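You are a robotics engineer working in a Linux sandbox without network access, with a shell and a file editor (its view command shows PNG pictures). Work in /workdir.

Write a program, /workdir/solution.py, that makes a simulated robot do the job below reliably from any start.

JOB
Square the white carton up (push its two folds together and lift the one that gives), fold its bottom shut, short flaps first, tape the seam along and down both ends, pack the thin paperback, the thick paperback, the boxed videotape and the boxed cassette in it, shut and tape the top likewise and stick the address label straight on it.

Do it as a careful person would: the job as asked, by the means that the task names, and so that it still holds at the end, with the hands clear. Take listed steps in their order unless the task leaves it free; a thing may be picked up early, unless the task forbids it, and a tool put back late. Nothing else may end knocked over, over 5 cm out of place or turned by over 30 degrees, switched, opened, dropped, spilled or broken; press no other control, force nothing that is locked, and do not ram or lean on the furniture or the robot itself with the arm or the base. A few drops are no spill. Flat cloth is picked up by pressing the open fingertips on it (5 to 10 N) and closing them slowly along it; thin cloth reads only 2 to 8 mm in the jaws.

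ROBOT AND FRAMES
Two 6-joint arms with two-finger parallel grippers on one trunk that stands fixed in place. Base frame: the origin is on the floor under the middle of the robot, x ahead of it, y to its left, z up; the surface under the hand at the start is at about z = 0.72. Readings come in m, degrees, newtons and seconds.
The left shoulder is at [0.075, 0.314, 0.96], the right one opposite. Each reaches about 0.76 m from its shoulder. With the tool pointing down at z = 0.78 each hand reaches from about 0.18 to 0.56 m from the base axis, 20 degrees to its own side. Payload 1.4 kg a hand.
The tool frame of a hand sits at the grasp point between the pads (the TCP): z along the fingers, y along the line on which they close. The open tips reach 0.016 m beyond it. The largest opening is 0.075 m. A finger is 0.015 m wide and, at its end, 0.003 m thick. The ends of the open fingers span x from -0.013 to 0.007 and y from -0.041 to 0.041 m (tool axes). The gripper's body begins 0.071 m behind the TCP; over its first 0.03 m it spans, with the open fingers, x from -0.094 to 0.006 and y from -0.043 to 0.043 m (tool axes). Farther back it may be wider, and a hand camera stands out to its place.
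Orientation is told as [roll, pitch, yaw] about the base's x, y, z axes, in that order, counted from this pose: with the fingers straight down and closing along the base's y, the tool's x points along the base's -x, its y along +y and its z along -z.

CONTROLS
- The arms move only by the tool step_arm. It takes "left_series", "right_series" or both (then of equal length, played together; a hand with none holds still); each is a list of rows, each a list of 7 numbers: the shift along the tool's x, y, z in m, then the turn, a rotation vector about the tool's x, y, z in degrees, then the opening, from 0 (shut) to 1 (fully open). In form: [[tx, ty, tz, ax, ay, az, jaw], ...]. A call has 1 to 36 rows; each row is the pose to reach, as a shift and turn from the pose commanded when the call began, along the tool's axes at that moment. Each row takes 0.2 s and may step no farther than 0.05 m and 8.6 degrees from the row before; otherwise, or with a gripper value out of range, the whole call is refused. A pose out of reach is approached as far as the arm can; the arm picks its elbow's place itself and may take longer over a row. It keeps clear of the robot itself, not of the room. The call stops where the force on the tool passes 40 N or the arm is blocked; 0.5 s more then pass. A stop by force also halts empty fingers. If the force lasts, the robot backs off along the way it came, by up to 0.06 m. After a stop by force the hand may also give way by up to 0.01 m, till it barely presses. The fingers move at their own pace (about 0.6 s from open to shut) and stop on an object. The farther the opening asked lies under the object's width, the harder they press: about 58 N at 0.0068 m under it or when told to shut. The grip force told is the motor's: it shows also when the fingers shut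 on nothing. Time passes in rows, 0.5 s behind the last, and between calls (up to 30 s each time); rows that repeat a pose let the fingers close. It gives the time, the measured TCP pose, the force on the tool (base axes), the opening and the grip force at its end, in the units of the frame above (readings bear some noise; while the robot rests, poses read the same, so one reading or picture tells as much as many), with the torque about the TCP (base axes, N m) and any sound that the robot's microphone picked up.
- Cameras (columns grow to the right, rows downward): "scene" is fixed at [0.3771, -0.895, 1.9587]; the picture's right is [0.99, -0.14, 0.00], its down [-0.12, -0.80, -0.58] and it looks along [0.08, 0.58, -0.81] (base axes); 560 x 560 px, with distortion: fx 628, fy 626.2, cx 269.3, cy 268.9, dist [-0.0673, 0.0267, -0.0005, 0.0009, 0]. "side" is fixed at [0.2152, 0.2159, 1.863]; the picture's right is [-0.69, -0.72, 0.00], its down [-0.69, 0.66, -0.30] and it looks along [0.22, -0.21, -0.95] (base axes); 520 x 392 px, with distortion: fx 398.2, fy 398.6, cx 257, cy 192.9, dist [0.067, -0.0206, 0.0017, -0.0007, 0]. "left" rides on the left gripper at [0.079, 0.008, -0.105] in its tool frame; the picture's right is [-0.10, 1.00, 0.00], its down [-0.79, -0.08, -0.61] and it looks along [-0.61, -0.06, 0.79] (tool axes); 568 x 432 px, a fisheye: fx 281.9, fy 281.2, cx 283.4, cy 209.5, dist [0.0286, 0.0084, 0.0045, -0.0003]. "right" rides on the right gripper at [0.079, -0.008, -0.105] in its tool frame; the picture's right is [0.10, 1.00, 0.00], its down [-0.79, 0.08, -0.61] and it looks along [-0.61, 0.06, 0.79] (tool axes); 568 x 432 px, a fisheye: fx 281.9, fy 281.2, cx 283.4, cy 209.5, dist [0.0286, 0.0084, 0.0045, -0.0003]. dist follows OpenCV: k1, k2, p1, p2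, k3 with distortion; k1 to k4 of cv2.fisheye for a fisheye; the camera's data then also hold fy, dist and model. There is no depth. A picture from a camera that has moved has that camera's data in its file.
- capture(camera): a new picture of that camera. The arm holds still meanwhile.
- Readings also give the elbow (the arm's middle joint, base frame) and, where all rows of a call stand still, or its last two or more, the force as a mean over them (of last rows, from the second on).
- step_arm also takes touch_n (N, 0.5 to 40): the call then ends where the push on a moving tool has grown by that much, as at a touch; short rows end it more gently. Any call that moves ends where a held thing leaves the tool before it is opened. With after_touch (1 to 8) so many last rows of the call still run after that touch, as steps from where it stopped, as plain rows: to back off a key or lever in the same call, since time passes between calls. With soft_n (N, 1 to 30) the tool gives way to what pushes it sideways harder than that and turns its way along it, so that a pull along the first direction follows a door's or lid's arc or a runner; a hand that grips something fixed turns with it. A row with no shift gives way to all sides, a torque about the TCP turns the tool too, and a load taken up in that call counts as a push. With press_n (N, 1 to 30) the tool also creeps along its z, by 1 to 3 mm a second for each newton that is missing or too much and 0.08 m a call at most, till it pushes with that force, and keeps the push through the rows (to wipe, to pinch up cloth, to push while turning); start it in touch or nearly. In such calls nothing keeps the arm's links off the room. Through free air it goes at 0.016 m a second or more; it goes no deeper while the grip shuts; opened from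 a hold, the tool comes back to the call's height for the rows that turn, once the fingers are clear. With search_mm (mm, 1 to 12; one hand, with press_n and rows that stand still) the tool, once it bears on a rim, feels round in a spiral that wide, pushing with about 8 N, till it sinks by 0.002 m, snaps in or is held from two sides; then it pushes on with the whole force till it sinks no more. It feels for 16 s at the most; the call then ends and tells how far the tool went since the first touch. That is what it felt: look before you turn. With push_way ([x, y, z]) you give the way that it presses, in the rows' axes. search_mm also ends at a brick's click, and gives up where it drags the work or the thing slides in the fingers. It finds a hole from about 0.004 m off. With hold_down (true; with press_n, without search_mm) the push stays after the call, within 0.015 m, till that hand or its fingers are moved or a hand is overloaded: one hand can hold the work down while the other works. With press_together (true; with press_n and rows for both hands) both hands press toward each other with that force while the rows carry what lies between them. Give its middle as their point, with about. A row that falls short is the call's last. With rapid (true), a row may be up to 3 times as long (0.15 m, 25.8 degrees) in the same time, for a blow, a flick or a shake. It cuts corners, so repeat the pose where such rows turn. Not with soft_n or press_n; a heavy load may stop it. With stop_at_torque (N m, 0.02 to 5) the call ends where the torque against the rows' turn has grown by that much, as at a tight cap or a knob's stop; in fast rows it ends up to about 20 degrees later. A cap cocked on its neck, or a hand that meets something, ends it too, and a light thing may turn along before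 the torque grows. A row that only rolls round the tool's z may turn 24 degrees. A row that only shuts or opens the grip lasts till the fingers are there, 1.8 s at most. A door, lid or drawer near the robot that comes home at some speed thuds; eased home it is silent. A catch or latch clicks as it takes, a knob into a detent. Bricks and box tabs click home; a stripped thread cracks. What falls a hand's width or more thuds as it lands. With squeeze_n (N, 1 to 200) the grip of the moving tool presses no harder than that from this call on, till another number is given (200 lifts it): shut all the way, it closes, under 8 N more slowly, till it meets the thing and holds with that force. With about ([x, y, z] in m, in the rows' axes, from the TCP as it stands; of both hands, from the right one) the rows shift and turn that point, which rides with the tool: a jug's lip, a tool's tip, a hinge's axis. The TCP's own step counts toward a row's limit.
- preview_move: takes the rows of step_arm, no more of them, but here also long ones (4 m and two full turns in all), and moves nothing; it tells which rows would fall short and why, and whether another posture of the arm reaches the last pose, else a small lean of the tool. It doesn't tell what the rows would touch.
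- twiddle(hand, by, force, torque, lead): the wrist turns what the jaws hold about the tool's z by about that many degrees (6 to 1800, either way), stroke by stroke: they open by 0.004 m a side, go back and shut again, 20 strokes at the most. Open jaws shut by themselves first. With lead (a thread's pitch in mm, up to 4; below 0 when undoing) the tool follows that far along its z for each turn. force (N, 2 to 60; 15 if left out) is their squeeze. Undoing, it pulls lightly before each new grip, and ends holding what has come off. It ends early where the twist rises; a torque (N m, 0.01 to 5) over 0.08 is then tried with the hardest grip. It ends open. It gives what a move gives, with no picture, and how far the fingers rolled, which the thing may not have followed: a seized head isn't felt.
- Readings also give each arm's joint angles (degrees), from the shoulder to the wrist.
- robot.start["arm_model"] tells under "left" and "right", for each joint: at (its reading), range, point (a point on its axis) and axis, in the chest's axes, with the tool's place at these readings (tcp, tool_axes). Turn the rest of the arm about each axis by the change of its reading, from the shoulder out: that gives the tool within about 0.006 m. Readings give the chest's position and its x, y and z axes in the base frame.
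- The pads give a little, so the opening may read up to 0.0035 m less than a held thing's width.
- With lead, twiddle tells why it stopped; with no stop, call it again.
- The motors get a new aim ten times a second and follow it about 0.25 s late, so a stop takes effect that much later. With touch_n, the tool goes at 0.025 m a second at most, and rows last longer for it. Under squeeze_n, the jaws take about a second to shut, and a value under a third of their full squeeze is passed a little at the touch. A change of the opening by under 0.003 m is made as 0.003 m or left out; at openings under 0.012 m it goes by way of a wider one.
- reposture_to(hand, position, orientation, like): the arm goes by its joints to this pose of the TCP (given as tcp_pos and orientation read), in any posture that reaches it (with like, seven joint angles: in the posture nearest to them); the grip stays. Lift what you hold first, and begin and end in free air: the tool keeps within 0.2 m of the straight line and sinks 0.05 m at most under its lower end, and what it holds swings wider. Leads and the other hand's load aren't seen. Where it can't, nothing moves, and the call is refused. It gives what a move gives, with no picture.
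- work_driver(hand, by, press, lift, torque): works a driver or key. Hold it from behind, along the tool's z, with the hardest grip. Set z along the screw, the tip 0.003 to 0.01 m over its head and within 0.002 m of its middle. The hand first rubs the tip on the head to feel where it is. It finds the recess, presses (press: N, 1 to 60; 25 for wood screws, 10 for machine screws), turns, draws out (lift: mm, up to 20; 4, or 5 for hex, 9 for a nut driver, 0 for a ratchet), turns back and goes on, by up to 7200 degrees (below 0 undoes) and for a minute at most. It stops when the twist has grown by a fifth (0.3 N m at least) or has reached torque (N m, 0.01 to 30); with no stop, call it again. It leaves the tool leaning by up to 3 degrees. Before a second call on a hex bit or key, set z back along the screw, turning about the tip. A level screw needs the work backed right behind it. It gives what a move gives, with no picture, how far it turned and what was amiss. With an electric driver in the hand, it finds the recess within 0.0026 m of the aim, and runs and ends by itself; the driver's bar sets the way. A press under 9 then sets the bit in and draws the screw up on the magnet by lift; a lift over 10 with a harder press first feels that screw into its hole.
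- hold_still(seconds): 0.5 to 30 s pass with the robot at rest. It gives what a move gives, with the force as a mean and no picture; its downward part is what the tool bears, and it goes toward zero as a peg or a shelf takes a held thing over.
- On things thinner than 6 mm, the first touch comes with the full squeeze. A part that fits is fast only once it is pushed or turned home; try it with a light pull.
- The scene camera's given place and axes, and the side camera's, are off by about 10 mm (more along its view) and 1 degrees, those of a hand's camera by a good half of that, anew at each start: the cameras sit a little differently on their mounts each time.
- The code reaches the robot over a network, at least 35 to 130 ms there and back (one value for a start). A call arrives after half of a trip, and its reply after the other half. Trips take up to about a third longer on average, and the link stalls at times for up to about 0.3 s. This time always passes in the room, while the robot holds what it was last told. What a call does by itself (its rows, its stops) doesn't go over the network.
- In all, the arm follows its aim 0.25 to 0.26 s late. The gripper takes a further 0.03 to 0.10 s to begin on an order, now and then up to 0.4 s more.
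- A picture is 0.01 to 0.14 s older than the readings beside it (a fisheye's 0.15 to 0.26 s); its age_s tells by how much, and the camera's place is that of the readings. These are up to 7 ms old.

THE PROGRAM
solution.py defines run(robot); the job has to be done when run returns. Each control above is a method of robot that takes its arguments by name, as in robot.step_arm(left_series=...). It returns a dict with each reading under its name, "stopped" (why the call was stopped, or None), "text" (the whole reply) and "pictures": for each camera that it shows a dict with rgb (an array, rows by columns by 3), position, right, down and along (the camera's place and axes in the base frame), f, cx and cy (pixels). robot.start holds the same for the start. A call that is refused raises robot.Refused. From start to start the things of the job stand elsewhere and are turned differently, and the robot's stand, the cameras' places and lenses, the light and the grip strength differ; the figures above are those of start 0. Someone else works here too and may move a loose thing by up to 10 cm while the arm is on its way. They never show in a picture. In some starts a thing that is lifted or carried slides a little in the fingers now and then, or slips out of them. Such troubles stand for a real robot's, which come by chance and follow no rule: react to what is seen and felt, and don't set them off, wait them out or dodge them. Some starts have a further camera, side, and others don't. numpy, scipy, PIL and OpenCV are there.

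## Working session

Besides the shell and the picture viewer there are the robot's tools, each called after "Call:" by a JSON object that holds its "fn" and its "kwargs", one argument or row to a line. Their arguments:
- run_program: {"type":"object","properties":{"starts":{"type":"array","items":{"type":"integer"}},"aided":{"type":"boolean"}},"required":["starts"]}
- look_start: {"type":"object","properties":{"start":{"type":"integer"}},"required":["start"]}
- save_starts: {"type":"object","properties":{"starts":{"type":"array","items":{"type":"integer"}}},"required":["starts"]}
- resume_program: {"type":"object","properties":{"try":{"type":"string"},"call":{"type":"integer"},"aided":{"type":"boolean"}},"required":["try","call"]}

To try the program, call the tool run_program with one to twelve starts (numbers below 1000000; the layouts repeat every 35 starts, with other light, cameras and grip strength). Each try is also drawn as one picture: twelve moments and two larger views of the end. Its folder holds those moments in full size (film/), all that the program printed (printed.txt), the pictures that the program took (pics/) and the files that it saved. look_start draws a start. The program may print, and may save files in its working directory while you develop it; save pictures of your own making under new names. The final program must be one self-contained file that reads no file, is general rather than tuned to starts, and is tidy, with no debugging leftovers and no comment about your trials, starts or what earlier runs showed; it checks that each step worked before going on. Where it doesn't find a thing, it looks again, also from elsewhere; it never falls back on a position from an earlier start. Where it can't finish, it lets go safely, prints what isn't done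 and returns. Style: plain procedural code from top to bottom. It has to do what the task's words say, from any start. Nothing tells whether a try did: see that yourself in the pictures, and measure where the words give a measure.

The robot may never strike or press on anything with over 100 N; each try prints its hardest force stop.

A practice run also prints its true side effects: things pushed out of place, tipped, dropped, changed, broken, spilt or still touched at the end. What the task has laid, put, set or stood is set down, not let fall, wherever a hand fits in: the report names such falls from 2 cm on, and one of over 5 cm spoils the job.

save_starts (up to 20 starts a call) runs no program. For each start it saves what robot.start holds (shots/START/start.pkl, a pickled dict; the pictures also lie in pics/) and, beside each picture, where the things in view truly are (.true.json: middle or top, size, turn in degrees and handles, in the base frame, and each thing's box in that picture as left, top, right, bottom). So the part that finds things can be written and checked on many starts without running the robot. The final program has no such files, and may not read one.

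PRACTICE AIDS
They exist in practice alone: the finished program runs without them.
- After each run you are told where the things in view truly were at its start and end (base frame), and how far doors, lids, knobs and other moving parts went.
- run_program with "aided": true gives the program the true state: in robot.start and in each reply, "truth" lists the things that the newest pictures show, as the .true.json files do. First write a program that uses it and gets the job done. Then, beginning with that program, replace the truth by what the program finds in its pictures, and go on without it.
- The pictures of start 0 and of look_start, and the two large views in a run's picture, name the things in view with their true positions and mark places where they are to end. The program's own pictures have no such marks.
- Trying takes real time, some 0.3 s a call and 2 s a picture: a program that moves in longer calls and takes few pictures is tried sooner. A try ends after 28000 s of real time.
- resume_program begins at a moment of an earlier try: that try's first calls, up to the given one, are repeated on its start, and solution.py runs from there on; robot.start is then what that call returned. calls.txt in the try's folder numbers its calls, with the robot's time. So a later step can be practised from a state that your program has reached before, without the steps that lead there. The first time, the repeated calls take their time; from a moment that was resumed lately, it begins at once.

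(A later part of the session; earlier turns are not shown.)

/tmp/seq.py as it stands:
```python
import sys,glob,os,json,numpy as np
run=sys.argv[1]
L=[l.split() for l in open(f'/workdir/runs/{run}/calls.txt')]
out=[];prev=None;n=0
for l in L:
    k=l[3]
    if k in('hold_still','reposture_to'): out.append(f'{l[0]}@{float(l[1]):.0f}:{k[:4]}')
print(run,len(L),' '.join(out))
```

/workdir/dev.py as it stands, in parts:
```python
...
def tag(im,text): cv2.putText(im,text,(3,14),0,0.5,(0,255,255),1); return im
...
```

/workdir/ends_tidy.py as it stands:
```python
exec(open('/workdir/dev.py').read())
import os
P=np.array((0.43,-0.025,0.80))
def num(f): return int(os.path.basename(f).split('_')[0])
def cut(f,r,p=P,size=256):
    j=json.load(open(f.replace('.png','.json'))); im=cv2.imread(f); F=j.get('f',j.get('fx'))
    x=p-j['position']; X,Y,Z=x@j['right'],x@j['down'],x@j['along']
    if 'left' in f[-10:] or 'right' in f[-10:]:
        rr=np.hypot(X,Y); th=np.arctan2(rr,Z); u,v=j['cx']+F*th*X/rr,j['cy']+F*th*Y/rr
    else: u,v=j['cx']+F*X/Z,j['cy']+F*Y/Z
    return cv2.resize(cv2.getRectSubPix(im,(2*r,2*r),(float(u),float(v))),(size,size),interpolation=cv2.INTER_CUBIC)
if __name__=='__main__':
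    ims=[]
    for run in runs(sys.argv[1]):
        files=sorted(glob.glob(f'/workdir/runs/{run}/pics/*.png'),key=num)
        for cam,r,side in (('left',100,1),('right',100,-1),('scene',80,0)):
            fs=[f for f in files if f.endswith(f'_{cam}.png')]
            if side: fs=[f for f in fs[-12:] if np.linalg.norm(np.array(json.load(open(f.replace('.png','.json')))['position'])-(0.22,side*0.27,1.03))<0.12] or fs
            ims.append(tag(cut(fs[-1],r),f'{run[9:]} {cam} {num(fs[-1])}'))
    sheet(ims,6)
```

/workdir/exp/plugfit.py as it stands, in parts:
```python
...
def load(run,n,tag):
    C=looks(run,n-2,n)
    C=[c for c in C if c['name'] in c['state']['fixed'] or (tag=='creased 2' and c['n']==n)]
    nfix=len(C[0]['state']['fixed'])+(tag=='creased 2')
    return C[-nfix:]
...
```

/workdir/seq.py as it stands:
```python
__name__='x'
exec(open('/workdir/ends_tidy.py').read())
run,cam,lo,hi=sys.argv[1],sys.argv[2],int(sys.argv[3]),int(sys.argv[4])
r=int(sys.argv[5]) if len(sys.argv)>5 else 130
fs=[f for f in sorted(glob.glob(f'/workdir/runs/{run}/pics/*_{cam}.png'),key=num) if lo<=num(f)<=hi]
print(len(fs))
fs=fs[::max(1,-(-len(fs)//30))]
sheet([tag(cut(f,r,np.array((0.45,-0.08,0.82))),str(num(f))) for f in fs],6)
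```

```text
truly, at the start (base frame, m): thin paperback middle [0.527, 0.223, 0.782], turned 98.0 degrees; white carton inside top [0.451, 0.062, 0.798], turned -88.0 degrees; thick paperback middle [0.52, 0.278, 0.783], turned 98.0 degrees; boxed videotape middle [0.512, 0.337, 0.78], turned 98.0 degrees; boxed cassette middle [0.505, 0.39, 0.763], turned 98.0 degrees; address label middle [0.405, -0.451, 0.803], turned -88.0 degrees; white carton back bottom flap middle [0.412, -0.09, 0.731], turned to 0.0 degrees (shut 90.0, open 0.0); white carton right bottom flap middle [0.417, -0.125, 0.724], turned to -0.0 degrees (shut 90.0, open 0.0); white carton front bottom flap middle [0.407, 0.06, 0.722], turned to 0.0 degrees (shut 90.0, open 0.0); white carton left bottom flap middle [0.409, 0.095, 0.728], turned to 0.0 degrees (shut 90.0, open 0.0); white carton back wall middle [0.513, -0.086, 0.731], turned to 178.0 degrees (shut 90.0, open 0.0); white carton right wall middle [0.514, -0.121, 0.724], turned to 2.0 degrees (shut 90.0, open 0.0); white carton left wall middle [0.507, 0.099, 0.728], turned to 2.0 degrees (shut 90.0, open 0.0); blue tape gun middle [0.465, -0.307, 0.757], turned 4.0 degrees; white carton back top flap middle [0.614, -0.083, 0.731], turned to 0.0 degrees (shut 90.0, open 0.0); order rack middle [0.516, 0.306, 0.735], turned 98.0 degrees
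truly, at the end (base frame, m): white carton middle [0.503, -0.03, 0.785], turned -92.0 degrees; address label middle [0.41, -0.027, 0.85], turned -2.0 degrees; white carton right top flap middle [0.424, -0.101, 0.844], turned to 89.8 degrees (shut 90.0, open 0.0); white carton back top flap middle [0.388, -0.026, 0.848], turned to 90.1 degrees (shut 90.0, open 0.0); white carton left top flap middle [0.429, 0.046, 0.844], turned to 89.8 degrees (shut 90.0, open 0.0); white carton right wall middle [0.423, -0.139, 0.785], turned to 90.0 degrees (shut 90.0, open 0.0); white carton left wall middle [0.43, 0.085, 0.785], turned to 90.0 degrees (shut 90.0, open 0.0); white carton front top flap middle [0.465, -0.029, 0.848], turned to 90.1 degrees (shut 90.0, open 0.0); white carton back wall middle [0.35, -0.025, 0.785], turned to 90.0 degrees (shut 90.0, open 0.0); blue tape gun middle [0.464, -0.31, 0.757], turned 3.0 degrees; order rack middle [0.516, 0.306, 0.735], turned 98.0 degrees; label feeder middle [0.431, -0.45, 0.765], turned -88.0 degrees; taping board middle [0.468, -0.381, 0.724], turned -88.0 degrees
truly, parts that move: white carton back bottom flap turns from 90 (shut) to 0 (open) degrees: 0 at the start, -24.1 to 90.3 on the way, 90 at the end; white carton right bottom flap turns from 90 (shut) to 0 (open) degrees: -0 at the start, -0 to 125.8 on the way, 89.7 at the end; white carton front bottom flap turns from 90 (shut) to 0 (open) degrees: 0 at the start, -2.2 to 90.3 on the way, 90.1 at the end; white carton left bottom flap turns from 90 (shut) to 0 (open) degrees: 0 at the start, 0 to 105.7 on the way, 89.7 at the end; white carton back wall turns from 90 (shut) to 0 (open) degrees: 178 at the start, 45 to 178 on the way, 90 at the end; white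 carton right wall turns from 90 (shut) to 0 (open) degrees: 2 at the start, 2 to 135.1 on the way, 90 at the end; white carton left wall turns from 90 (shut) to 0 (open) degrees: 2 at the start, 2 to 135.1 on the way, 90 at the end; white carton back top flap turns from 90 (shut) to 0 (open) degrees: 0 at the start, -1.5 to 90.3 on the way, 90.1 at the end
The carton is packed, taped and labelled.

start 198: the program ran to its end; ended at 1115 s after 715 calls; force stops 0; side effects: none; picture: runs/138_start198/film.png
truly, at the start (base frame, m): white carton middle [0.486, -0.02, 0.722], turned -65.0 degrees; thin paperback middle [0.586, 0.195, 0.782], turned 116.0 degrees; white carton inside top [0.434, -0.044, 0.798], turned -65.0 degrees; thick paperback middle [0.561, 0.245, 0.783], turned 116.0 degrees; boxed videotape middle [0.535, 0.298, 0.78], turned 116.0 degrees; boxed cassette middle [0.511, 0.345, 0.763], turned 116.0 degrees; address label middle [0.388, -0.53, 0.803], turned -91.0 degrees; label feeder middle [0.414, -0.53, 0.765], turned -91.0 degrees; blue tape gun middle [0.454, -0.389, 0.757], turned 1.0 degrees; taping board middle [0.454, -0.463, 0.724], turned -91.0 degrees; white carton right bottom flap middle [0.476, -0.228, 0.724], turned to -0.0 degrees (shut 90.0, open 0.0); white carton back bottom flap middle [0.457, -0.198, 0.731], turned to 0.0 degrees (shut 90.0, open 0.0)
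truly, at the end (base frame, m): white carton middle [0.492, -0.027, 0.785], turned -94.0 degrees; address label middle [0.393, -0.025, 0.85], turned -5.0 degrees; white carton right top flap middle [0.41, -0.095, 0.844], turned to 89.9 degrees (shut 90.0, open 0.0); white carton left top flap middle [0.421, 0.052, 0.844], turned to 89.9 degrees (shut 90.0, open 0.0); white carton back top flap middle [0.377, -0.018, 0.848], turned to 90.2 degrees (shut 90.0, open 0.0); white carton right wall middle [0.407, -0.133, 0.785], turned to 89.8 degrees (shut 90.0, open 0.0); white carton left wall middle [0.423, 0.09, 0.785], turned to 89.8 degrees (shut 90.0, open 0.0); white carton front top flap middle [0.454, -0.024, 0.848], turned to 90.1 degrees (shut 90.0, open 0.0); white carton back wall middle [0.338, -0.015, 0.785], turned to 90.2 degrees (shut 90.0, open 0.0); blue tape gun middle [0.453, -0.388, 0.757], turned 1.0 degrees; order rack middle [0.549, 0.27, 0.735], turned 116.0 degrees; taping board middle [0.454, -0.463, 0.724], turned -91.0 degrees; label feeder middle [0.414, -0.53, 0.765], turned -91.0 degrees
truly, parts that move: white carton right bottom flap turns from 90 (shut) to 0 (open) degrees: -0 at the start, -0 to 123.8 on the way, 89.7 at the end; white carton back bottom flap turns from 90 (shut) to 0 (open) degrees: 0 at the start, -31.3 to 90.3 on the way, 90 at the end; white carton back wall turns from 90 (shut) to 0 (open) degrees: 178 at the start, 45 to 178 on the way, 90.2 at the end; white carton front bottom flap turns from 90 (shut) to 0 (open) degrees: 0 at the start, -3.1 to 90.3 on the way, 90.1 at the end; white carton left bottom flap turns from 90 (shut) to 0 (open) degrees: 0 at the start, 0 to 107.8 on the way, 89.7 at the end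; white carton left wall turns from 90 (shut) to 0 (open) degrees: 2 at the start, 2 to 135.1 on the way, 89.8 at the end; white carton left top flap turns from 90 (shut) to 0 (open) degrees: 0 at the start, 0 to 94 on the way, 89.9 at the end; white carton front top flap turns from 90 (shut) to 0 (open) degrees: 0 at the start, -8.9 to 90.3 on the way, 90.1 at the end
The carton is packed, taped and labelled.

start 199: the program ran to its end; ended at 912 s after 622 calls; force stops 9, the hardest at 64 N; side effects: none; picture: runs/138_start199/film.png
truly, at the start (base frame, m): white carton middle [0.514, 0.162, 0.722], turned -71.0 degrees; thin paperback middle [0.615, 0.389, 0.782], turned 113.0 degrees; white carton inside top [0.46, 0.144, 0.798], turned -71.0 degrees; thick paperback middle [0.593, 0.44, 0.783], turned 113.0 degrees; boxed videotape middle [0.57, 0.495, 0.78], turned 113.0 degrees; boxed cassette middle [0.549, 0.544, 0.763], turned 113.0 degrees; address label middle [0.455, -0.408, 0.803], turned -88.0 degrees; white carton back bottom flap middle [0.466, -0.013, 0.731], turned to 0.0 degrees (shut 90.0, open 0.0); white carton front bottom flap middle [0.418, 0.13, 0.722], turned to 0.0 degrees (shut 90.0, open 0.0); white carton left bottom flap middle [0.411, 0.164, 0.728], turned to 0.0 degrees (shut 90.0, open 0.0); white carton back wall middle [0.562, 0.02, 0.731], turned to 178.0 degrees (shut 90.0, open 0.0); white carton left wall middle [0.503, 0.195, 0.728], turned to 2.0 degrees (shut 90.0, open 0.0); blue tape gun middle [0.515, -0.264, 0.757], turned 4.0 degrees
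truly, at the end (base frame, m): white carton middle [0.485, 0.031, 0.785], turned -49.0 degrees; thick paperback middle [0.46, -0.012, 0.782], turned -57.0 degrees; boxed videotape middle [0.433, -0.029, 0.78], turned -61.0 degrees; boxed cassette middle [0.413, -0.094, 0.762], turned -51.0 degrees; address label middle [0.455, -0.408, 0.803], turned -88.0 degrees; white carton back top flap middle [0.368, -0.07, 0.886], turned to -1.4 degrees (shut 90.0, open 0.0); white carton left top flap middle [0.378, 0.037, 0.847], turned to 85.8 degrees (shut 90.0, open 0.0); white carton left wall middle [0.353, 0.065, 0.785], turned to 89.8 degrees (shut 90.0, open 0.0); white carton back wall middle [0.368, -0.069, 0.785], turned to 90.2 degrees (shut 90.0, open 0.0); white carton right top flap middle [0.475, -0.075, 0.847], turned to 85.5 degrees (shut 90.0, open 0.0); white carton front top flap middle [0.467, 0.016, 0.878], turned to 37.9 degrees (shut 90.0, open 0.0); white carton right wall middle [0.499, -0.104, 0.785], turned to 89.8 degrees (shut 90.0, open 0.0); white carton left bottom flap middle [0.378, 0.037, 0.725], turned to 89.7 degrees (shut 90.0, open 0.0); white carton back bottom flap middle [0.397, -0.045, 0.722], turned to 90.0 degrees (shut 90.0, open 0.0); blue tape gun middle [0.511, -0.265, 0.757], turned 4.0 degrees; label feeder middle [0.481, -0.407, 0.765], turned -88.0 degrees
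truly, parts that move: white carton back bottom flap turns from 90 (shut) to 0 (open) degrees: 0 at the start, -20 to 90.3 on the way, 90 at the end; white carton front bottom flap turns from 90 (shut) to 0 (open) degrees: 0 at the start, -5.7 to 90.3 on the way, 90 at the end; white carton left bottom flap turns from 90 (shut) to 0 (open) degrees: 0 at the start, -0.7 to 105.4 on the way, 89.7 at the end; white carton back wall turns from 90 (shut) to 0 (open) degrees: 178 at the start, 45 to 178 on the way, 90.2 at the end; white carton left wall turns from 90 (shut) to 0 (open) degrees: 2 at the start, 2 to 135 on the way, 89.8 at the end; white carton right bottom flap turns from 90 (shut) to 0 (open) degrees: -0 at the start, -0 to 116.4 on the way, 89.7 at the end; white carton left top flap turns from 90 (shut) to 0 (open) degrees: 0 at the start, -0.2 to 94.1 on the way, 85.8 at the end; white carton front top flap turns from 90 (shut) to 0 (open) degrees: 0 at the start, -16.8 to 70.5 on the way, 37.9 at the end
Stopped: a flap is not gripped. Not done: fold the long top flaps, tape the top, put the tape gun back, stick the label on.

start 201: the program ran to its end; ended at 1226 s after 758 calls; force stops 0; side effects: none; picture: runs/138_start201/film.png
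truly, at the start (base frame, m): thin paperback middle [0.329, 0.349, 0.782], turned -15.0 degrees; white carton inside top [0.4, 0.049, 0.798], turned -75.0 degrees; thick paperback middle [0.383, 0.335, 0.783], turned -15.0 degrees; boxed videotape middle [0.44, 0.319, 0.78], turned -15.0 degrees; boxed cassette middle [0.491, 0.305, 0.763], turned -15.0 degrees; address label middle [0.394, -0.455, 0.803], turned -89.0 degrees; label feeder middle [0.42, -0.455, 0.765], turned -89.0 degrees; taping board middle [0.458, -0.386, 0.724], turned -89.0 degrees; blue tape gun middle [0.455, -0.312, 0.757], turned 3.0 degrees; order rack middle [0.41, 0.327, 0.735], turned -15.0 degrees; white carton right bottom flap middle [0.409, -0.14, 0.724], turned to -0.0 degrees (shut 90.0, open 0.0); white carton back bottom flap middle [0.396, -0.108, 0.731], turned to 0.0 degrees (shut 90.0, open 0.0)
truly, at the end (base frame, m): address label middle [0.384, -0.024, 0.85], turned -4.0 degrees; white carton right top flap middle [0.395, -0.101, 0.844], turned to 89.9 degrees (shut 90.0, open 0.0); white carton back top flap middle [0.362, -0.025, 0.848], turned to 90.2 degrees (shut 90.0, open 0.0); white carton left top flap middle [0.406, 0.046, 0.844], turned to 89.9 degrees (shut 90.0, open 0.0); white carton right wall middle [0.392, -0.139, 0.785], turned to 89.8 degrees (shut 90.0, open 0.0); white carton left wall middle [0.409, 0.084, 0.785], turned to 89.8 degrees (shut 90.0, open 0.0); white carton front top flap middle [0.439, -0.031, 0.848], turned to 90.1 degrees (shut 90.0, open 0.0); white carton back wall middle [0.324, -0.022, 0.785], turned to 90.2 degrees (shut 90.0, open 0.0); blue tape gun middle [0.452, -0.314, 0.757], turned 3.0 degrees; order rack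 middle [0.41, 0.327, 0.735], turned -15.0 degrees; label feeder middle [0.42, -0.455, 0.765], turned -89.0 degrees; taping board middle [0.458, -0.386, 0.724], turned -89.0 degrees
truly, parts that move: white carton right bottom flap turns from 90 (shut) to 0 (open) degrees: -0 at the start, -0.6 to 121.7 on the way, 89.7 at the end; white carton back bottom flap turns from 90 (shut) to 0 (open) degrees: 0 at the start, -11.3 to 90.3 on the way, 90 at the end; white carton back wall turns from 90 (shut) to 0 (open) degrees: 178 at the start, 45 to 178 on the way, 90.2 at the end; white carton right wall turns from 90 (shut) to 0 (open) degrees: 2 at the start, 2 to 135 on the way, 89.8 at the end; white carton left bottom flap turns from 90 (shut) to 0 (open) degrees: 0 at the start, 0 to 104.5 on the way, 89.7 at the end; white carton front bottom flap turns from 90 (shut) to 0 (open) degrees: 0 at the start, -1.5 to 90.3 on the way, 90 at the end; white carton left wall turns from 90 (shut) to 0 (open) degrees: 2 at the start, 2 to 135 on the way, 89.8 at the end; white carton left top flap turns from 90 (shut) to 0 (open) degrees: 0 at the start, 0 to 94.1 on the way, 89.9 at the end
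The carton is packed, taped and labelled.

start 202: the program ran to its end; ended at 1160 s after 739 calls; force stops 0; side effects: none; picture: runs/138_start202/film.png
truly, at the start (base frame, m): white carton middle [0.446, 0.068, 0.722], turned -84.0 degrees; thin paperback middle [0.417, 0.274, 0.782], turned 88.0 degrees; white carton inside top [0.389, 0.062, 0.798], turned -84.0 degrees; thick paperback middle [0.418, 0.33, 0.783], turned 88.0 degrees; boxed videotape middle [0.42, 0.39, 0.78], turned 88.0 degrees; boxed cassette middle [0.422, 0.443, 0.763], turned 88.0 degrees; address label middle [0.485, -0.428, 0.803], turned -80.0 degrees; white carton back bottom flap middle [0.36, -0.091, 0.731], turned to 0.0 degrees (shut 90.0, open 0.0); white carton front bottom flap middle [0.345, 0.058, 0.722], turned to 0.0 degrees (shut 90.0, open 0.0); white carton left bottom flap middle [0.346, 0.093, 0.728], turned to 0.0 degrees (shut 90.0, open 0.0); white carton back wall middle [0.461, -0.081, 0.731], turned to 178.0 degrees (shut 90.0, open 0.0); white carton left wall middle [0.443, 0.103, 0.728], turned to 2.0 degrees (shut 90.0, open 0.0); order rack middle [0.419, 0.358, 0.735], turned 88.0 degrees; white carton back top flap middle [0.562, -0.072, 0.731], turned to 0.0 degrees (shut 90.0, open 0.0); white carton front top flap middle [0.547, 0.078, 0.722], turned to 0.0 degrees (shut 90.0, open 0.0); white carton left top flap middle [0.54, 0.112, 0.728], turned to 0.0 degrees (shut 90.0, open 0.0)
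truly, at the end (base frame, m): white carton middle [0.524, -0.026, 0.785], turned -94.0 degrees; address label middle [0.427, -0.025, 0.85], turned -5.0 degrees; white carton right top flap middle [0.442, -0.094, 0.844], turned to 89.8 degrees (shut 90.0, open 0.0); white carton left top flap middle [0.453, 0.053, 0.844], turned to 89.8 degrees (shut 90.0, open 0.0); white carton back top flap middle [0.409, -0.017, 0.848], turned to 90.2 degrees (shut 90.0, open 0.0); white carton right wall middle [0.439, -0.132, 0.785], turned to 89.8 degrees (shut 90.0, open 0.0); white carton left wall middle [0.456, 0.091, 0.785], turned to 89.8 degrees (shut 90.0, open 0.0); white carton back wall middle [0.371, -0.014, 0.785], turned to 90.2 degrees (shut 90.0, open 0.0); white carton front top flap middle [0.486, -0.023, 0.848], turned to 90.1 degrees (shut 90.0, open 0.0); order rack middle [0.419, 0.358, 0.735], turned 88.0 degrees; blue tape gun middle [0.519, -0.279, 0.757], turned 11.0 degrees; label feeder middle [0.511, -0.424, 0.765], turned -80.0 degrees; taping board middle [0.537, -0.35, 0.724], turned -80.0 degrees
truly, parts that move: white carton back bottom flap turns from 90 (shut) to 0 (open) degrees: 0 at the start, -18.7 to 90.3 on the way, 90 at the end; white carton front bottom flap turns from 90 (shut) to 0 (open) degrees: 0 at the start, -1.5 to 90.3 on the way, 90.1 at the end; white carton left bottom flap turns from 90 (shut) to 0 (open) degrees: 0 at the start, 0 to 107.5 on the way, 89.7 at the end; white carton back wall turns from 90 (shut) to 0 (open) degrees: 178 at the start, 45 to 178 on the way, 90.2 at the end; white carton left wall turns from 90 (shut) to 0 (open) degrees: 2 at the start, 2 to 135 on the way, 89.8 at the end; white carton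 back top flap turns from 90 (shut) to 0 (open) degrees: 0 at the start, -1.1 to 90.3 on the way, 90.2 at the end; white carton front top flap turns from 90 (shut) to 0 (open) degrees: 0 at the start, -9.3 to 90.3 on the way, 90.1 at the end; white carton left top flap turns from 90 (shut) to 0 (open) degrees: 0 at the start, 0 to 94 on the way, 89.8 at the end
The carton is packed, taped and labelled.

start 203: the program ran to its end; ended at 1066 s after 703 calls; force stops 0; side effects: none; picture: runs/138_start203/film.png
truly, at the start (base frame, m): white carton middle [0.436, 0.114, 0.722], turned -90.0 degrees; thin paperback middle [0.569, 0.502, 0.782], turned -121.0 degrees; white carton inside top [0.379, 0.115, 0.798], turned -90.0 degrees; thick paperback middle [0.54, 0.454, 0.783], turned -121.0 degrees; boxed videotape middle [0.509, 0.403, 0.78], turned -121.0 degrees; boxed cassette middle [0.482, 0.358, 0.763], turned -121.0 degrees; address label middle [0.468, -0.427, 0.803], turned -84.0 degrees; white carton back bottom flap middle [0.333, -0.035, 0.731], turned to 0.0 degrees (shut 90.0, open 0.0); white carton right bottom flap middle [0.337, -0.07, 0.724], turned to -0.0 degrees (shut 90.0, open 0.0); white carton front bottom flap middle [0.334, 0.115, 0.722], turned to 0.0 degrees (shut 90.0, open 0.0); white carton back wall middle [0.435, -0.036, 0.731], turned to 178.0 degrees (shut 90.0, open 0.0); white carton right wall middle [0.435, -0.071, 0.724], turned to 2.0 degrees (shut 90.0, open 0.0); white carton left bottom flap middle [0.338, 0.15, 0.728], turned to 0.0 degrees (shut 90.0, open 0.0); white carton left wall middle [0.436, 0.149, 0.728], turned to 2.0 degrees (shut 90.0, open 0.0); order rack middle [0.525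, 0.43, 0.735], turned -121.0 degrees; white carton back top flap middle [0.536, -0.036, 0.731], turned to 0.0 degrees (shut 90.0, open 0.0)
truly, at the end (base frame, m): white carton middle [0.52, -0.029, 0.785], turned -96.0 degrees; address label middle [0.426, -0.015, 0.85], turned -6.0 degrees; white carton right top flap middle [0.437, -0.094, 0.844], turned to 89.8 degrees (shut 90.0, open 0.0); white carton back top flap middle [0.405, -0.017, 0.848], turned to 90.2 degrees (shut 90.0, open 0.0); white carton right wall middle [0.433, -0.132, 0.785], turned to 89.8 degrees (shut 90.0, open 0.0); white carton left top flap middle [0.451, 0.052, 0.844], turned to 89.8 degrees (shut 90.0, open 0.0); white carton left wall middle [0.454, 0.09, 0.785], turned to 89.8 degrees (shut 90.0, open 0.0); white carton front top flap middle [0.482, -0.025, 0.848], turned to 90.1 degrees (shut 90.0, open 0.0); white carton back wall middle [0.367, -0.014, 0.785], turned to 90.2 degrees (shut 90.0, open 0.0); blue tape gun middle [0.511, -0.283, 0.757], turned 8.0 degrees; label feeder middle [0.494, -0.425, 0.765], turned -84.0 degrees; taping board middle [0.525, -0.353, 0.724], turned -84.0 degrees; order rack middle [0.525, 0.43, 0.735], turned -121.0 degrees
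truly, parts that move: white carton back bottom flap turns from 90 (shut) to 0 (open) degrees: 0 at the start, -14.8 to 90.3 on the way, 90 at the end; white carton right bottom flap turns from 90 (shut) to 0 (open) degrees: -0 at the start, -0 to 115.8 on the way, 89.7 at the end; white carton front bottom flap turns from 90 (shut) to 0 (open) degrees: 0 at the start, -4 to 90.3 on the way, 90.1 at the end; white carton back wall turns from 90 (shut) to 0 (open) degrees: 178 at the start, 45 to 178 on the way, 90.2 at the end; white carton right wall turns from 90 (shut) to 0 (open) degrees: 2 at the start, 2 to 135 on the way, 89.8 at the end; white carton left bottom flap turns from 90 (shut) to 0 (open) degrees: 0 at the start, -2.6 to 106.5 on the way, 89.7 at the end; white carton left wall turns from 90 (shut) to 0 (open) degrees: 2 at the start, 2 to 135 on the way, 89.8 at the end; white carton back top flap turns from 90 (shut) to 0 (open) degrees: 0 at the start, -1.2 to 90.3 on the way, 90.2 at the end
The carton is packed, taped and labelled.

start 205: the program ran to its end; ended at 1071 s after 729 calls; force stops 0; side effects: none; picture: runs/138_start205/film.png
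truly, at the start (base frame, m): white carton middle [0.503, -0.06, 0.722], turned -99.0 degrees; thin paperback middle [0.496, 0.227, 0.782], turned 110.0 degrees; white carton inside top [0.447, -0.051, 0.798], turned -99.0 degrees; thick paperback middle [0.476, 0.28, 0.783], turned 110.0 degrees; boxed videotape middle [0.455, 0.336, 0.78], turned 110.0 degrees; boxed cassette middle [0.437, 0.385, 0.763], turned 110.0 degrees; address label middle [0.444, -0.567, 0.803], turned -94.0 degrees; label feeder middle [0.47, -0.569, 0.765], turned -94.0 degrees; blue tape gun middle [0.517, -0.43, 0.757], turned -2.0 degrees; white carton right bottom flap middle [0.377, -0.227, 0.724], turned to -0.0 degrees (shut 90.0, open 0.0); taping board middle [0.514, -0.504, 0.724], turned -94.0 degrees; order rack middle [0.466, 0.306, 0.735], turned 110.0 degrees; white carton back bottom flap middle [0.379, -0.192, 0.731], turned to 0.0 degrees (shut 90.0, open 0.0); white carton right wall middle [0.473, -0.243, 0.724], turned to 2.0 degrees (shut 90.0, open 0.0); white carton back wall middle [0.479, -0.208, 0.731], turned to 178.0 degrees (shut 90.0, open 0.0)
truly, at the end (base frame, m): white carton middle [0.525, -0.031, 0.785], turned -98.0 degrees; address label middle [0.434, -0.019, 0.85], turned -8.0 degrees; white carton right top flap middle [0.439, -0.094, 0.844], turned to 89.8 degrees (shut 90.0, open 0.0); white carton right wall middle [0.434, -0.132, 0.785], turned to 89.8 degrees (shut 90.0, open 0.0); white carton back top flap middle [0.41, -0.016, 0.848], turned to 90.1 degrees (shut 90.0, open 0.0); white carton left top flap middle [0.459, 0.052, 0.844], turned to 89.8 degrees (shut 90.0, open 0.0); white carton left wall middle [0.463, 0.09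, 0.785], turned to 89.8 degrees (shut 90.0, open 0.0); white carton back wall middle [0.373, -0.011, 0.785], turned to 90.2 degrees (shut 90.0, open 0.0); white carton front top flap middle [0.487, -0.026, 0.848], turned to 90.1 degrees (shut 90.0, open 0.0); order rack middle [0.466, 0.306, 0.735], turned 110.0 degrees; blue tape gun middle [0.517, -0.429, 0.757], turned -3.0 degrees
truly, parts that move: white carton right bottom flap turns from 90 (shut) to 0 (open) degrees: -0 at the start, -0.4 to 119.8 on the way, 89.7 at the end; white carton back bottom flap turns from 90 (shut) to 0 (open) degrees: 0 at the start, -10 to 90.3 on the way, 90 at the end; white carton right wall turns from 90 (shut) to 0 (open) degrees: 2 at the start, 2 to 135.1 on the way, 89.8 at the end; white carton back wall turns from 90 (shut) to 0 (open) degrees: 178 at the start, 45 to 178 on the way, 90.2 at the end; white carton back top flap turns from 90 (shut) to 0 (open) degrees: 0 at the start, -0.5 to 90.3 on the way, 90.1 at the end; white carton front bottom flap turns from 90 (shut) to 0 (open) degrees: 0 at the start, -1.4 to 90.3 on the way, 90 at the end; white carton left bottom flap turns from 90 (shut) to 0 (open) degrees: 0 at the start, 0 to 105.4 on the way, 89.7 at the end; white carton left wall turns from 90 (shut) to 0 (open) degrees: 2 at the start, 2 to 135.1 on the way, 89.8 at the end
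The carton is packed, taped and labelled.

start 210: the program ran to its end; ended at 1088 s after 714 calls; force stops 0; side effects: none; picture: runs/138_start210/film.png
truly, at the start (base frame, m): white carton middle [0.461, 0.038, 0.722], turned -67.0 degrees; thin paperback middle [0.429, 0.401, 0.782], turned -59.0 degrees; white carton inside top [0.409, 0.016, 0.798], turned -67.0 degrees; thick paperback middle [0.457, 0.353, 0.783], turned -59.0 degrees; boxed videotape middle [0.488, 0.302, 0.78], turned -59.0 degrees; boxed cassette middle [0.515, 0.257, 0.763], turned -59.0 degrees; address label middle [0.405, -0.487, 0.803], turned -84.0 degrees; white carton left bottom flap middle [0.358, 0.032, 0.728], turned to 0.0 degrees (shut 90.0, open 0.0); white carton front bottom flap middle [0.368, -0.002, 0.722], turned to 0.0 degrees (shut 90.0, open 0.0); white carton back bottom flap middle [0.428, -0.14, 0.731], turned to 0.0 degrees (shut 90.0, open 0.0); white carton left wall middle [0.447, 0.071, 0.728], turned to 2.0 degrees (shut 90.0, open 0.0); white carton right bottom flap middle [0.445, -0.17, 0.724], turned to -0.0 degrees (shut 90.0, open 0.0); white carton back wall middle [0.521, -0.099, 0.731], turned to 178.0 degrees (shut 90.0, open 0.0); white carton right wall middle [0.535, -0.132, 0.724], turned to 2.0 degrees (shut 90.0, open 0.0); order rack middle [0.472, 0.329, 0.735], turned -59.0 degrees; white carton left top flap middle [0.537, 0.109, 0.728], turned to 0.0 degrees (shut 90.0, open 0.0)
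truly, at the end (base frame, m): white carton middle [0.501, -0.045, 0.785], turned -93.0 degrees; address label middle [0.404, -0.041, 0.85], turned -3.0 degrees; white carton right top flap middle [0.421, -0.115, 0.844], turned to 89.8 degrees (shut 90.0, open 0.0); white carton back top flap middle [0.386, -0.04, 0.848], turned to 90.1 degrees (shut 90.0, open 0.0); white carton right wall middle [0.419, -0.153, 0.785], turned to 89.8 degrees (shut 90.0, open 0.0); white carton left top flap middle [0.428, 0.032, 0.844], turned to 89.8 degrees (shut 90.0, open 0.0); white carton front top flap middle [0.463, -0.043, 0.848], turned to 90.1 degrees (shut 90.0, open 0.0); white carton back wall middle [0.348, -0.038, 0.785], turned to 90.2 degrees (shut 90.0, open 0.0); white carton left wall middle [0.43, 0.07, 0.785], turned to 89.8 degrees (shut 90.0, open 0.0); blue tape gun middle [0.449, -0.341, 0.757], turned 8.0 degrees; order rack middle [0.472, 0.329, 0.735], turned -59.0 degrees; taping board middle [0.463, -0.413, 0.724], turned -84.0 degrees; label feeder middle [0.431, -0.484, 0.765], turned -84.0 degrees
truly, parts that move: white carton left bottom flap turns from 90 (shut) to 0 (open) degrees: 0 at the start, -1.3 to 104.2 on the way, 89.7 at the end; white carton front bottom flap turns from 90 (shut) to 0 (open) degrees: 0 at the start, -1.5 to 90.3 on the way, 90.1 at the end; white carton back bottom flap turns from 90 (shut) to 0 (open) degrees: 0 at the start, -10.6 to 90.3 on the way, 89.9 at the end; white carton left wall turns from 90 (shut) to 0 (open) degrees: 2 at the start, 2 to 135 on the way, 89.8 at the end; white carton right bottom flap turns from 90 (shut) to 0 (open) degrees: -0 at the start, -0.9 to 120.4 on the way, 89.7 at the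 end; white carton back wall turns from 90 (shut) to 0 (open) degrees: 178 at the start, 45 to 178 on the way, 90.2 at the end; white carton right wall turns from 90 (shut) to 0 (open) degrees: 2 at the start, 2 to 135.1 on the way, 89.8 at the end; white carton left top flap turns from 90 (shut) to 0 (open) degrees: 0 at the start, 0 to 94 on the way, 89.8 at the end
The carton is packed, taped and labelled.

start 211: the program ran to its end; ended at 1128 s after 750 calls; force stops 0; side effects: none; picture: runs/138_start211/film.png
truly, at the start (base frame, m): white carton middle [0.446, 0.051, 0.722], turned -84.0 degrees; thin paperback middle [0.518, 0.333, 0.782], turned 118.0 degrees; white carton inside top [0.389, 0.045, 0.798], turned -84.0 degrees; thick paperback middle [0.491, 0.382, 0.783], turned 118.0 degrees; boxed videotape middle [0.463, 0.435, 0.78], turned 118.0 degrees; boxed cassette middle [0.438, 0.481, 0.763], turned 118.0 degrees; address label middle [0.443, -0.47, 0.803], turned -72.0 degrees; white carton back bottom flap middle [0.361, -0.108, 0.731], turned to 0.0 degrees (shut 90.0, open 0.0); white carton right bottom flap middle [0.368, -0.143, 0.724], turned to -0.0 degrees (shut 90.0, open 0.0); white carton front bottom flap middle [0.345, 0.041, 0.722], turned to 0.0 degrees (shut 90.0, open 0.0); white carton left bottom flap middle [0.345, 0.076, 0.728], turned to 0.0 degrees (shut 90.0, open 0.0); white carton back wall middle [0.461, -0.098, 0.731], turned to 178.0 degrees (shut 90.0, open 0.0); white carton right wall middle [0.465, -0.133, 0.724], turned to 2.0 degrees (shut 90.0, open 0.0); white carton left wall middle [0.442, 0.086, 0.728], turned to 2.0 degrees (shut 90.0, open 0.0); white carton back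 top flap middle [0.562, -0.087, 0.731], turned to 0.0 degrees (shut 90.0, open 0.0); blue tape gun middle [0.46, -0.316, 0.757], turned 20.0 degrees
truly, at the end (base frame, m): white carton middle [0.487, -0.026, 0.785], turned -95.0 degrees; address label middle [0.39, -0.02, 0.85], turned -4.0 degrees; white carton right top flap middle [0.404, -0.094, 0.844], turned to 89.8 degrees (shut 90.0, open 0.0); white carton back top flap middle [0.372, -0.017, 0.848], turned to 90.1 degrees (shut 90.0, open 0.0); white carton right wall middle [0.401, -0.132, 0.785], turned to 89.9 degrees (shut 90.0, open 0.0); white carton left top flap middle [0.417, 0.053, 0.844], turned to 89.8 degrees (shut 90.0, open 0.0); white carton front top flap middle [0.449, -0.023, 0.848], turned to 90.1 degrees (shut 90.0, open 0.0); white carton left wall middle [0.42, 0.091, 0.785], turned to 89.9 degrees (shut 90.0, open 0.0); white carton back wall middle [0.334, -0.014, 0.785], turned to 90.1 degrees (shut 90.0, open 0.0); blue tape gun middle [0.458, -0.316, 0.757], turned 20.0 degrees; taping board middle [0.484, -0.386, 0.724], turned -72.0 degrees; order rack middle [0.478, 0.407, 0.735], turned 118.0 degrees; label feeder middle [0.468, -0.462, 0.765], turned -72.0 degrees
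truly, parts that move: white carton back bottom flap turns from 90 (shut) to 0 (open) degrees: 0 at the start, -18.2 to 90.3 on the way, 90 at the end; white carton right bottom flap turns from 90 (shut) to 0 (open) degrees: -0 at the start, -0.1 to 121.4 on the way, 89.7 at the end; white carton front bottom flap turns from 90 (shut) to 0 (open) degrees: 0 at the start, -3.3 to 90.3 on the way, 90.1 at the end; white carton left bottom flap turns from 90 (shut) to 0 (open) degrees: 0 at the start, -1.7 to 106.2 on the way, 89.7 at the end; white carton back wall turns from 90 (shut) to 0 (open) degrees: 178 at the start, 45 to 178 on the way, 90.1 at the end; white carton right wall turns from 90 (shut) to 0 (open) degrees: 2 at the start, 2 to 135.1 on the way, 89.9 at the end; white carton left wall turns from 90 (shut) to 0 (open) degrees: 2 at the start, 2 to 135.1 on the way, 89.9 at the end; white carton back top flap turns from 90 (shut) to 0 (open) degrees: 0 at the start, 0 to 90.3 on the way, 90.1 at the end
The carton is packed, taped and labelled.
```

```bash
cd /workdir && python3 /tmp/seq.py 138_start199; ls runs/138_start199/pics | grep png | awk -F'[_.]' '$1>480{printf "%s%s ", $1, substr($2,1,2)}'; echo; rm -f v/a.png; python3 seq.py 138_start199 scene 500 700 95
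```

```text
138_start199 622 83@140:hold 167@272:hold 196@336:hold 350@575:repo 352@578:repo 551@844:hold 620@908:repo 622@912:repo
490sc 491si 492le 493ri 495sc 496si 497le 502le 504le 506sc 507si 508ri 509le 522sc 523si 524le 525ri 527sc 528si 529le 537sc 538si 539le 540ri 542sc 543si 544le 549sc 550si 551le 554sc 555si 557sc 558si 560sc 561si 567sc 568si 581sc 582si 583le 584ri 586sc 587si 588ri 592sc 593si 594le 595ri 599sc 600si 601le 602ri 606sc 607si 608le 609ri 613sc 614si 615le 616ri 620sc 621si 622le 623ri 627sc 628si 629le 630ri 636sc 637si 638ri 
19
```

View /workdir/v/a.png

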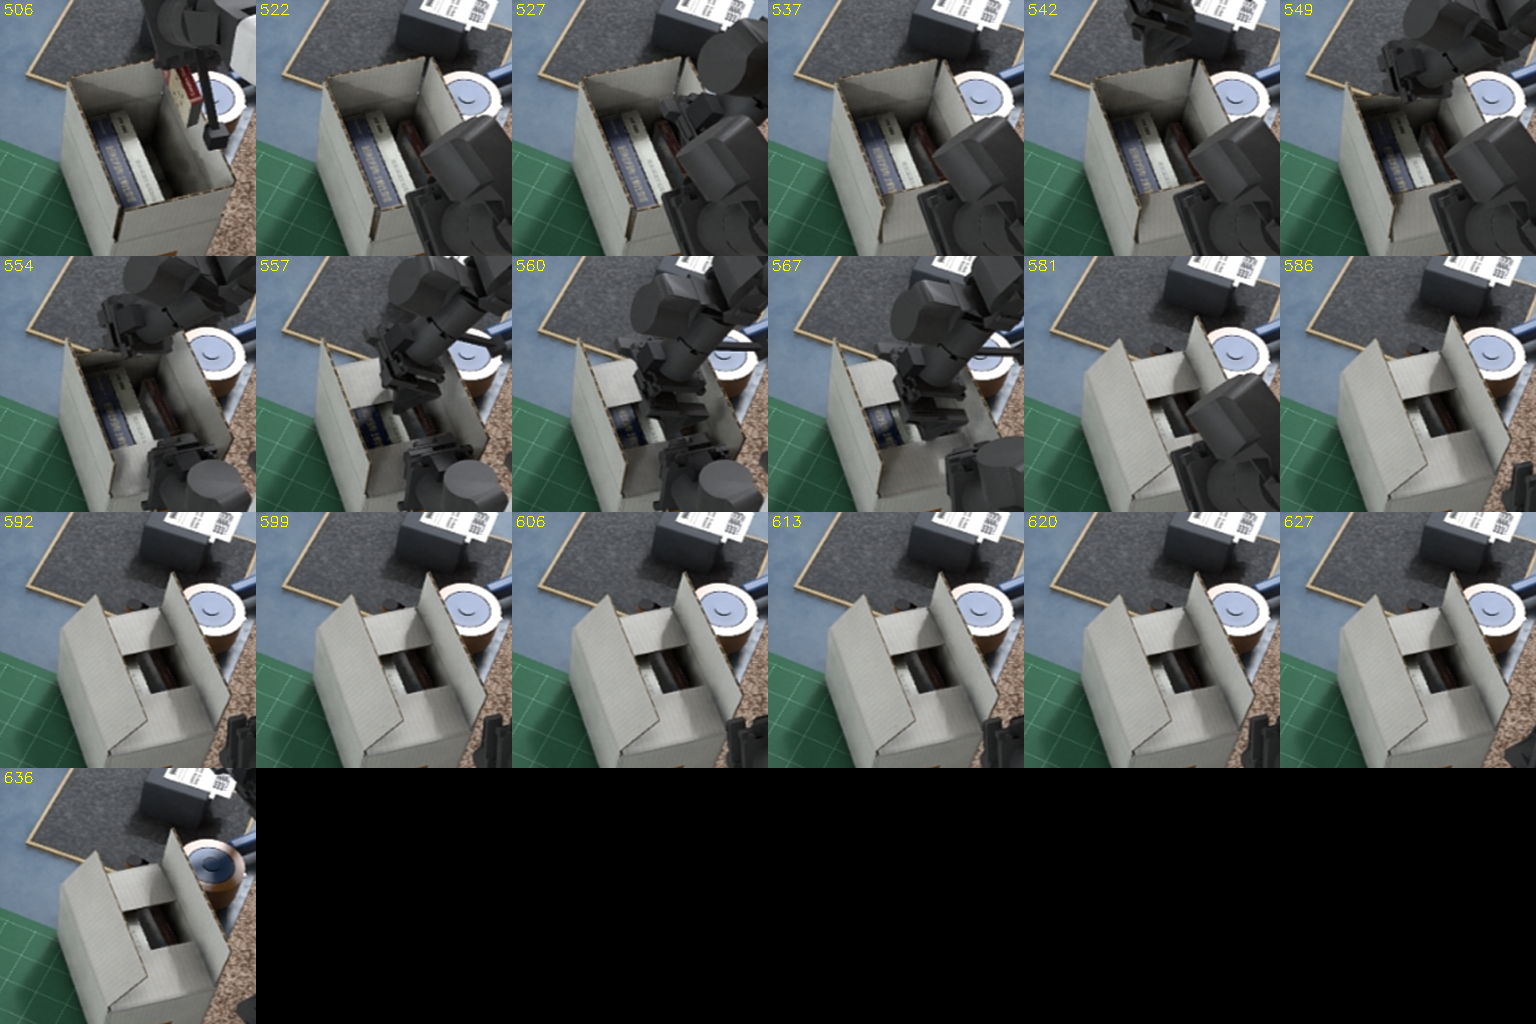

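```bash
cd /workdir && python3 - <<'E'
__name__='x'
exec(open('/workdir/ends_tidy.py').read())
d='runs/138_start199/pics/'
ims=[]
for n,c in ((586,'scene'),(587,'side'),(592,'scene'),(593,'side'),(594,'left'),(595,'right')):
    im=cv2.imread(f'{d}{n}_{c}.png')
    ims.append(tag(cv2.resize(im,(500,int(500*im.shape[0]/im.shape[1]))) if c!='scene' else cv2.resize(im[130:560,130:560],(500,500)),f'{n} {c}'))
ims=[cv2.copyMakeBorder(i,0,500-i.shape[0],0,0,0) for i in ims]
os.remove('v/a.png')
cv2.imwrite('v/a.png',np.vstack([np.hstack(ims[:3]),np.hstack(ims[3:])]))
for n in (583,594,601,608,615,622,629):
    j=json.load(open(f'{d}{n}_left.png'.replace('.png','.json'))); print(n,np.round(j['position'],3),np.round(j['along'],2))
E
sed -n 551,622p runs/138_start199/calls.txt | awk '{printf "%s@%.0f:%s ",$1,$2,substr($4,1,4)}'
```

```text
583 [0.217 0.281 1.052] [ 0.68 -0.65 -0.36]
594 [0.18  0.162 0.87 ] [ 0.6  -0.79  0.16]
601 [0.18  0.162 0.87 ] [ 0.6  -0.79  0.15]
608 [0.181 0.163 0.869] [ 0.62 -0.78  0.12]
615 [0.181 0.163 0.869] [ 0.62 -0.77  0.13]
622 [0.179 0.162 0.869] [ 0.6  -0.79  0.13]
629 [0.174 0.16  0.873] [ 0.57 -0.81  0.14]
551@844:hold 552@847:step 553@852:step 554@852:step 555@852:capt 556@852:capt 557@853:capt 558@853:capt 559@857:step 560@857:capt 561@857:capt 562@857:capt 563@859:step 564@860:step 565@861:step 566@861:capt 567@861:capt 568@861:capt 569@861:capt 570@863:step 571@864:step 572@865:step 573@865:capt 574@865:capt 575@866:capt 576@866:capt 577@867:step 578@868:step 579@869:step 580@869:capt 581@869:capt 582@870:capt 583@870:capt 584@870:step 585@872:step 586@873:step 587@873:capt 588@873:capt 589@873:capt 590@873:capt 591@874:step 592@876:step 593@877:step 594@877:capt 595@877:capt 596@877:capt 597@877:capt 598@879:step 599@880:step 600@881:step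 601@881:capt 602@881:capt 603@882:capt 604@882:capt 605@883:step 606@886:step 607@886:step 608@888:step 609@891:step 610@891:capt 611@891:capt 612@891:capt 613@893:step 614@895:step 615@896:step 616@900:step 617@901:step 618@904:step 619@907:step 620@908:repo 621@911:step 622@912:repo 
```

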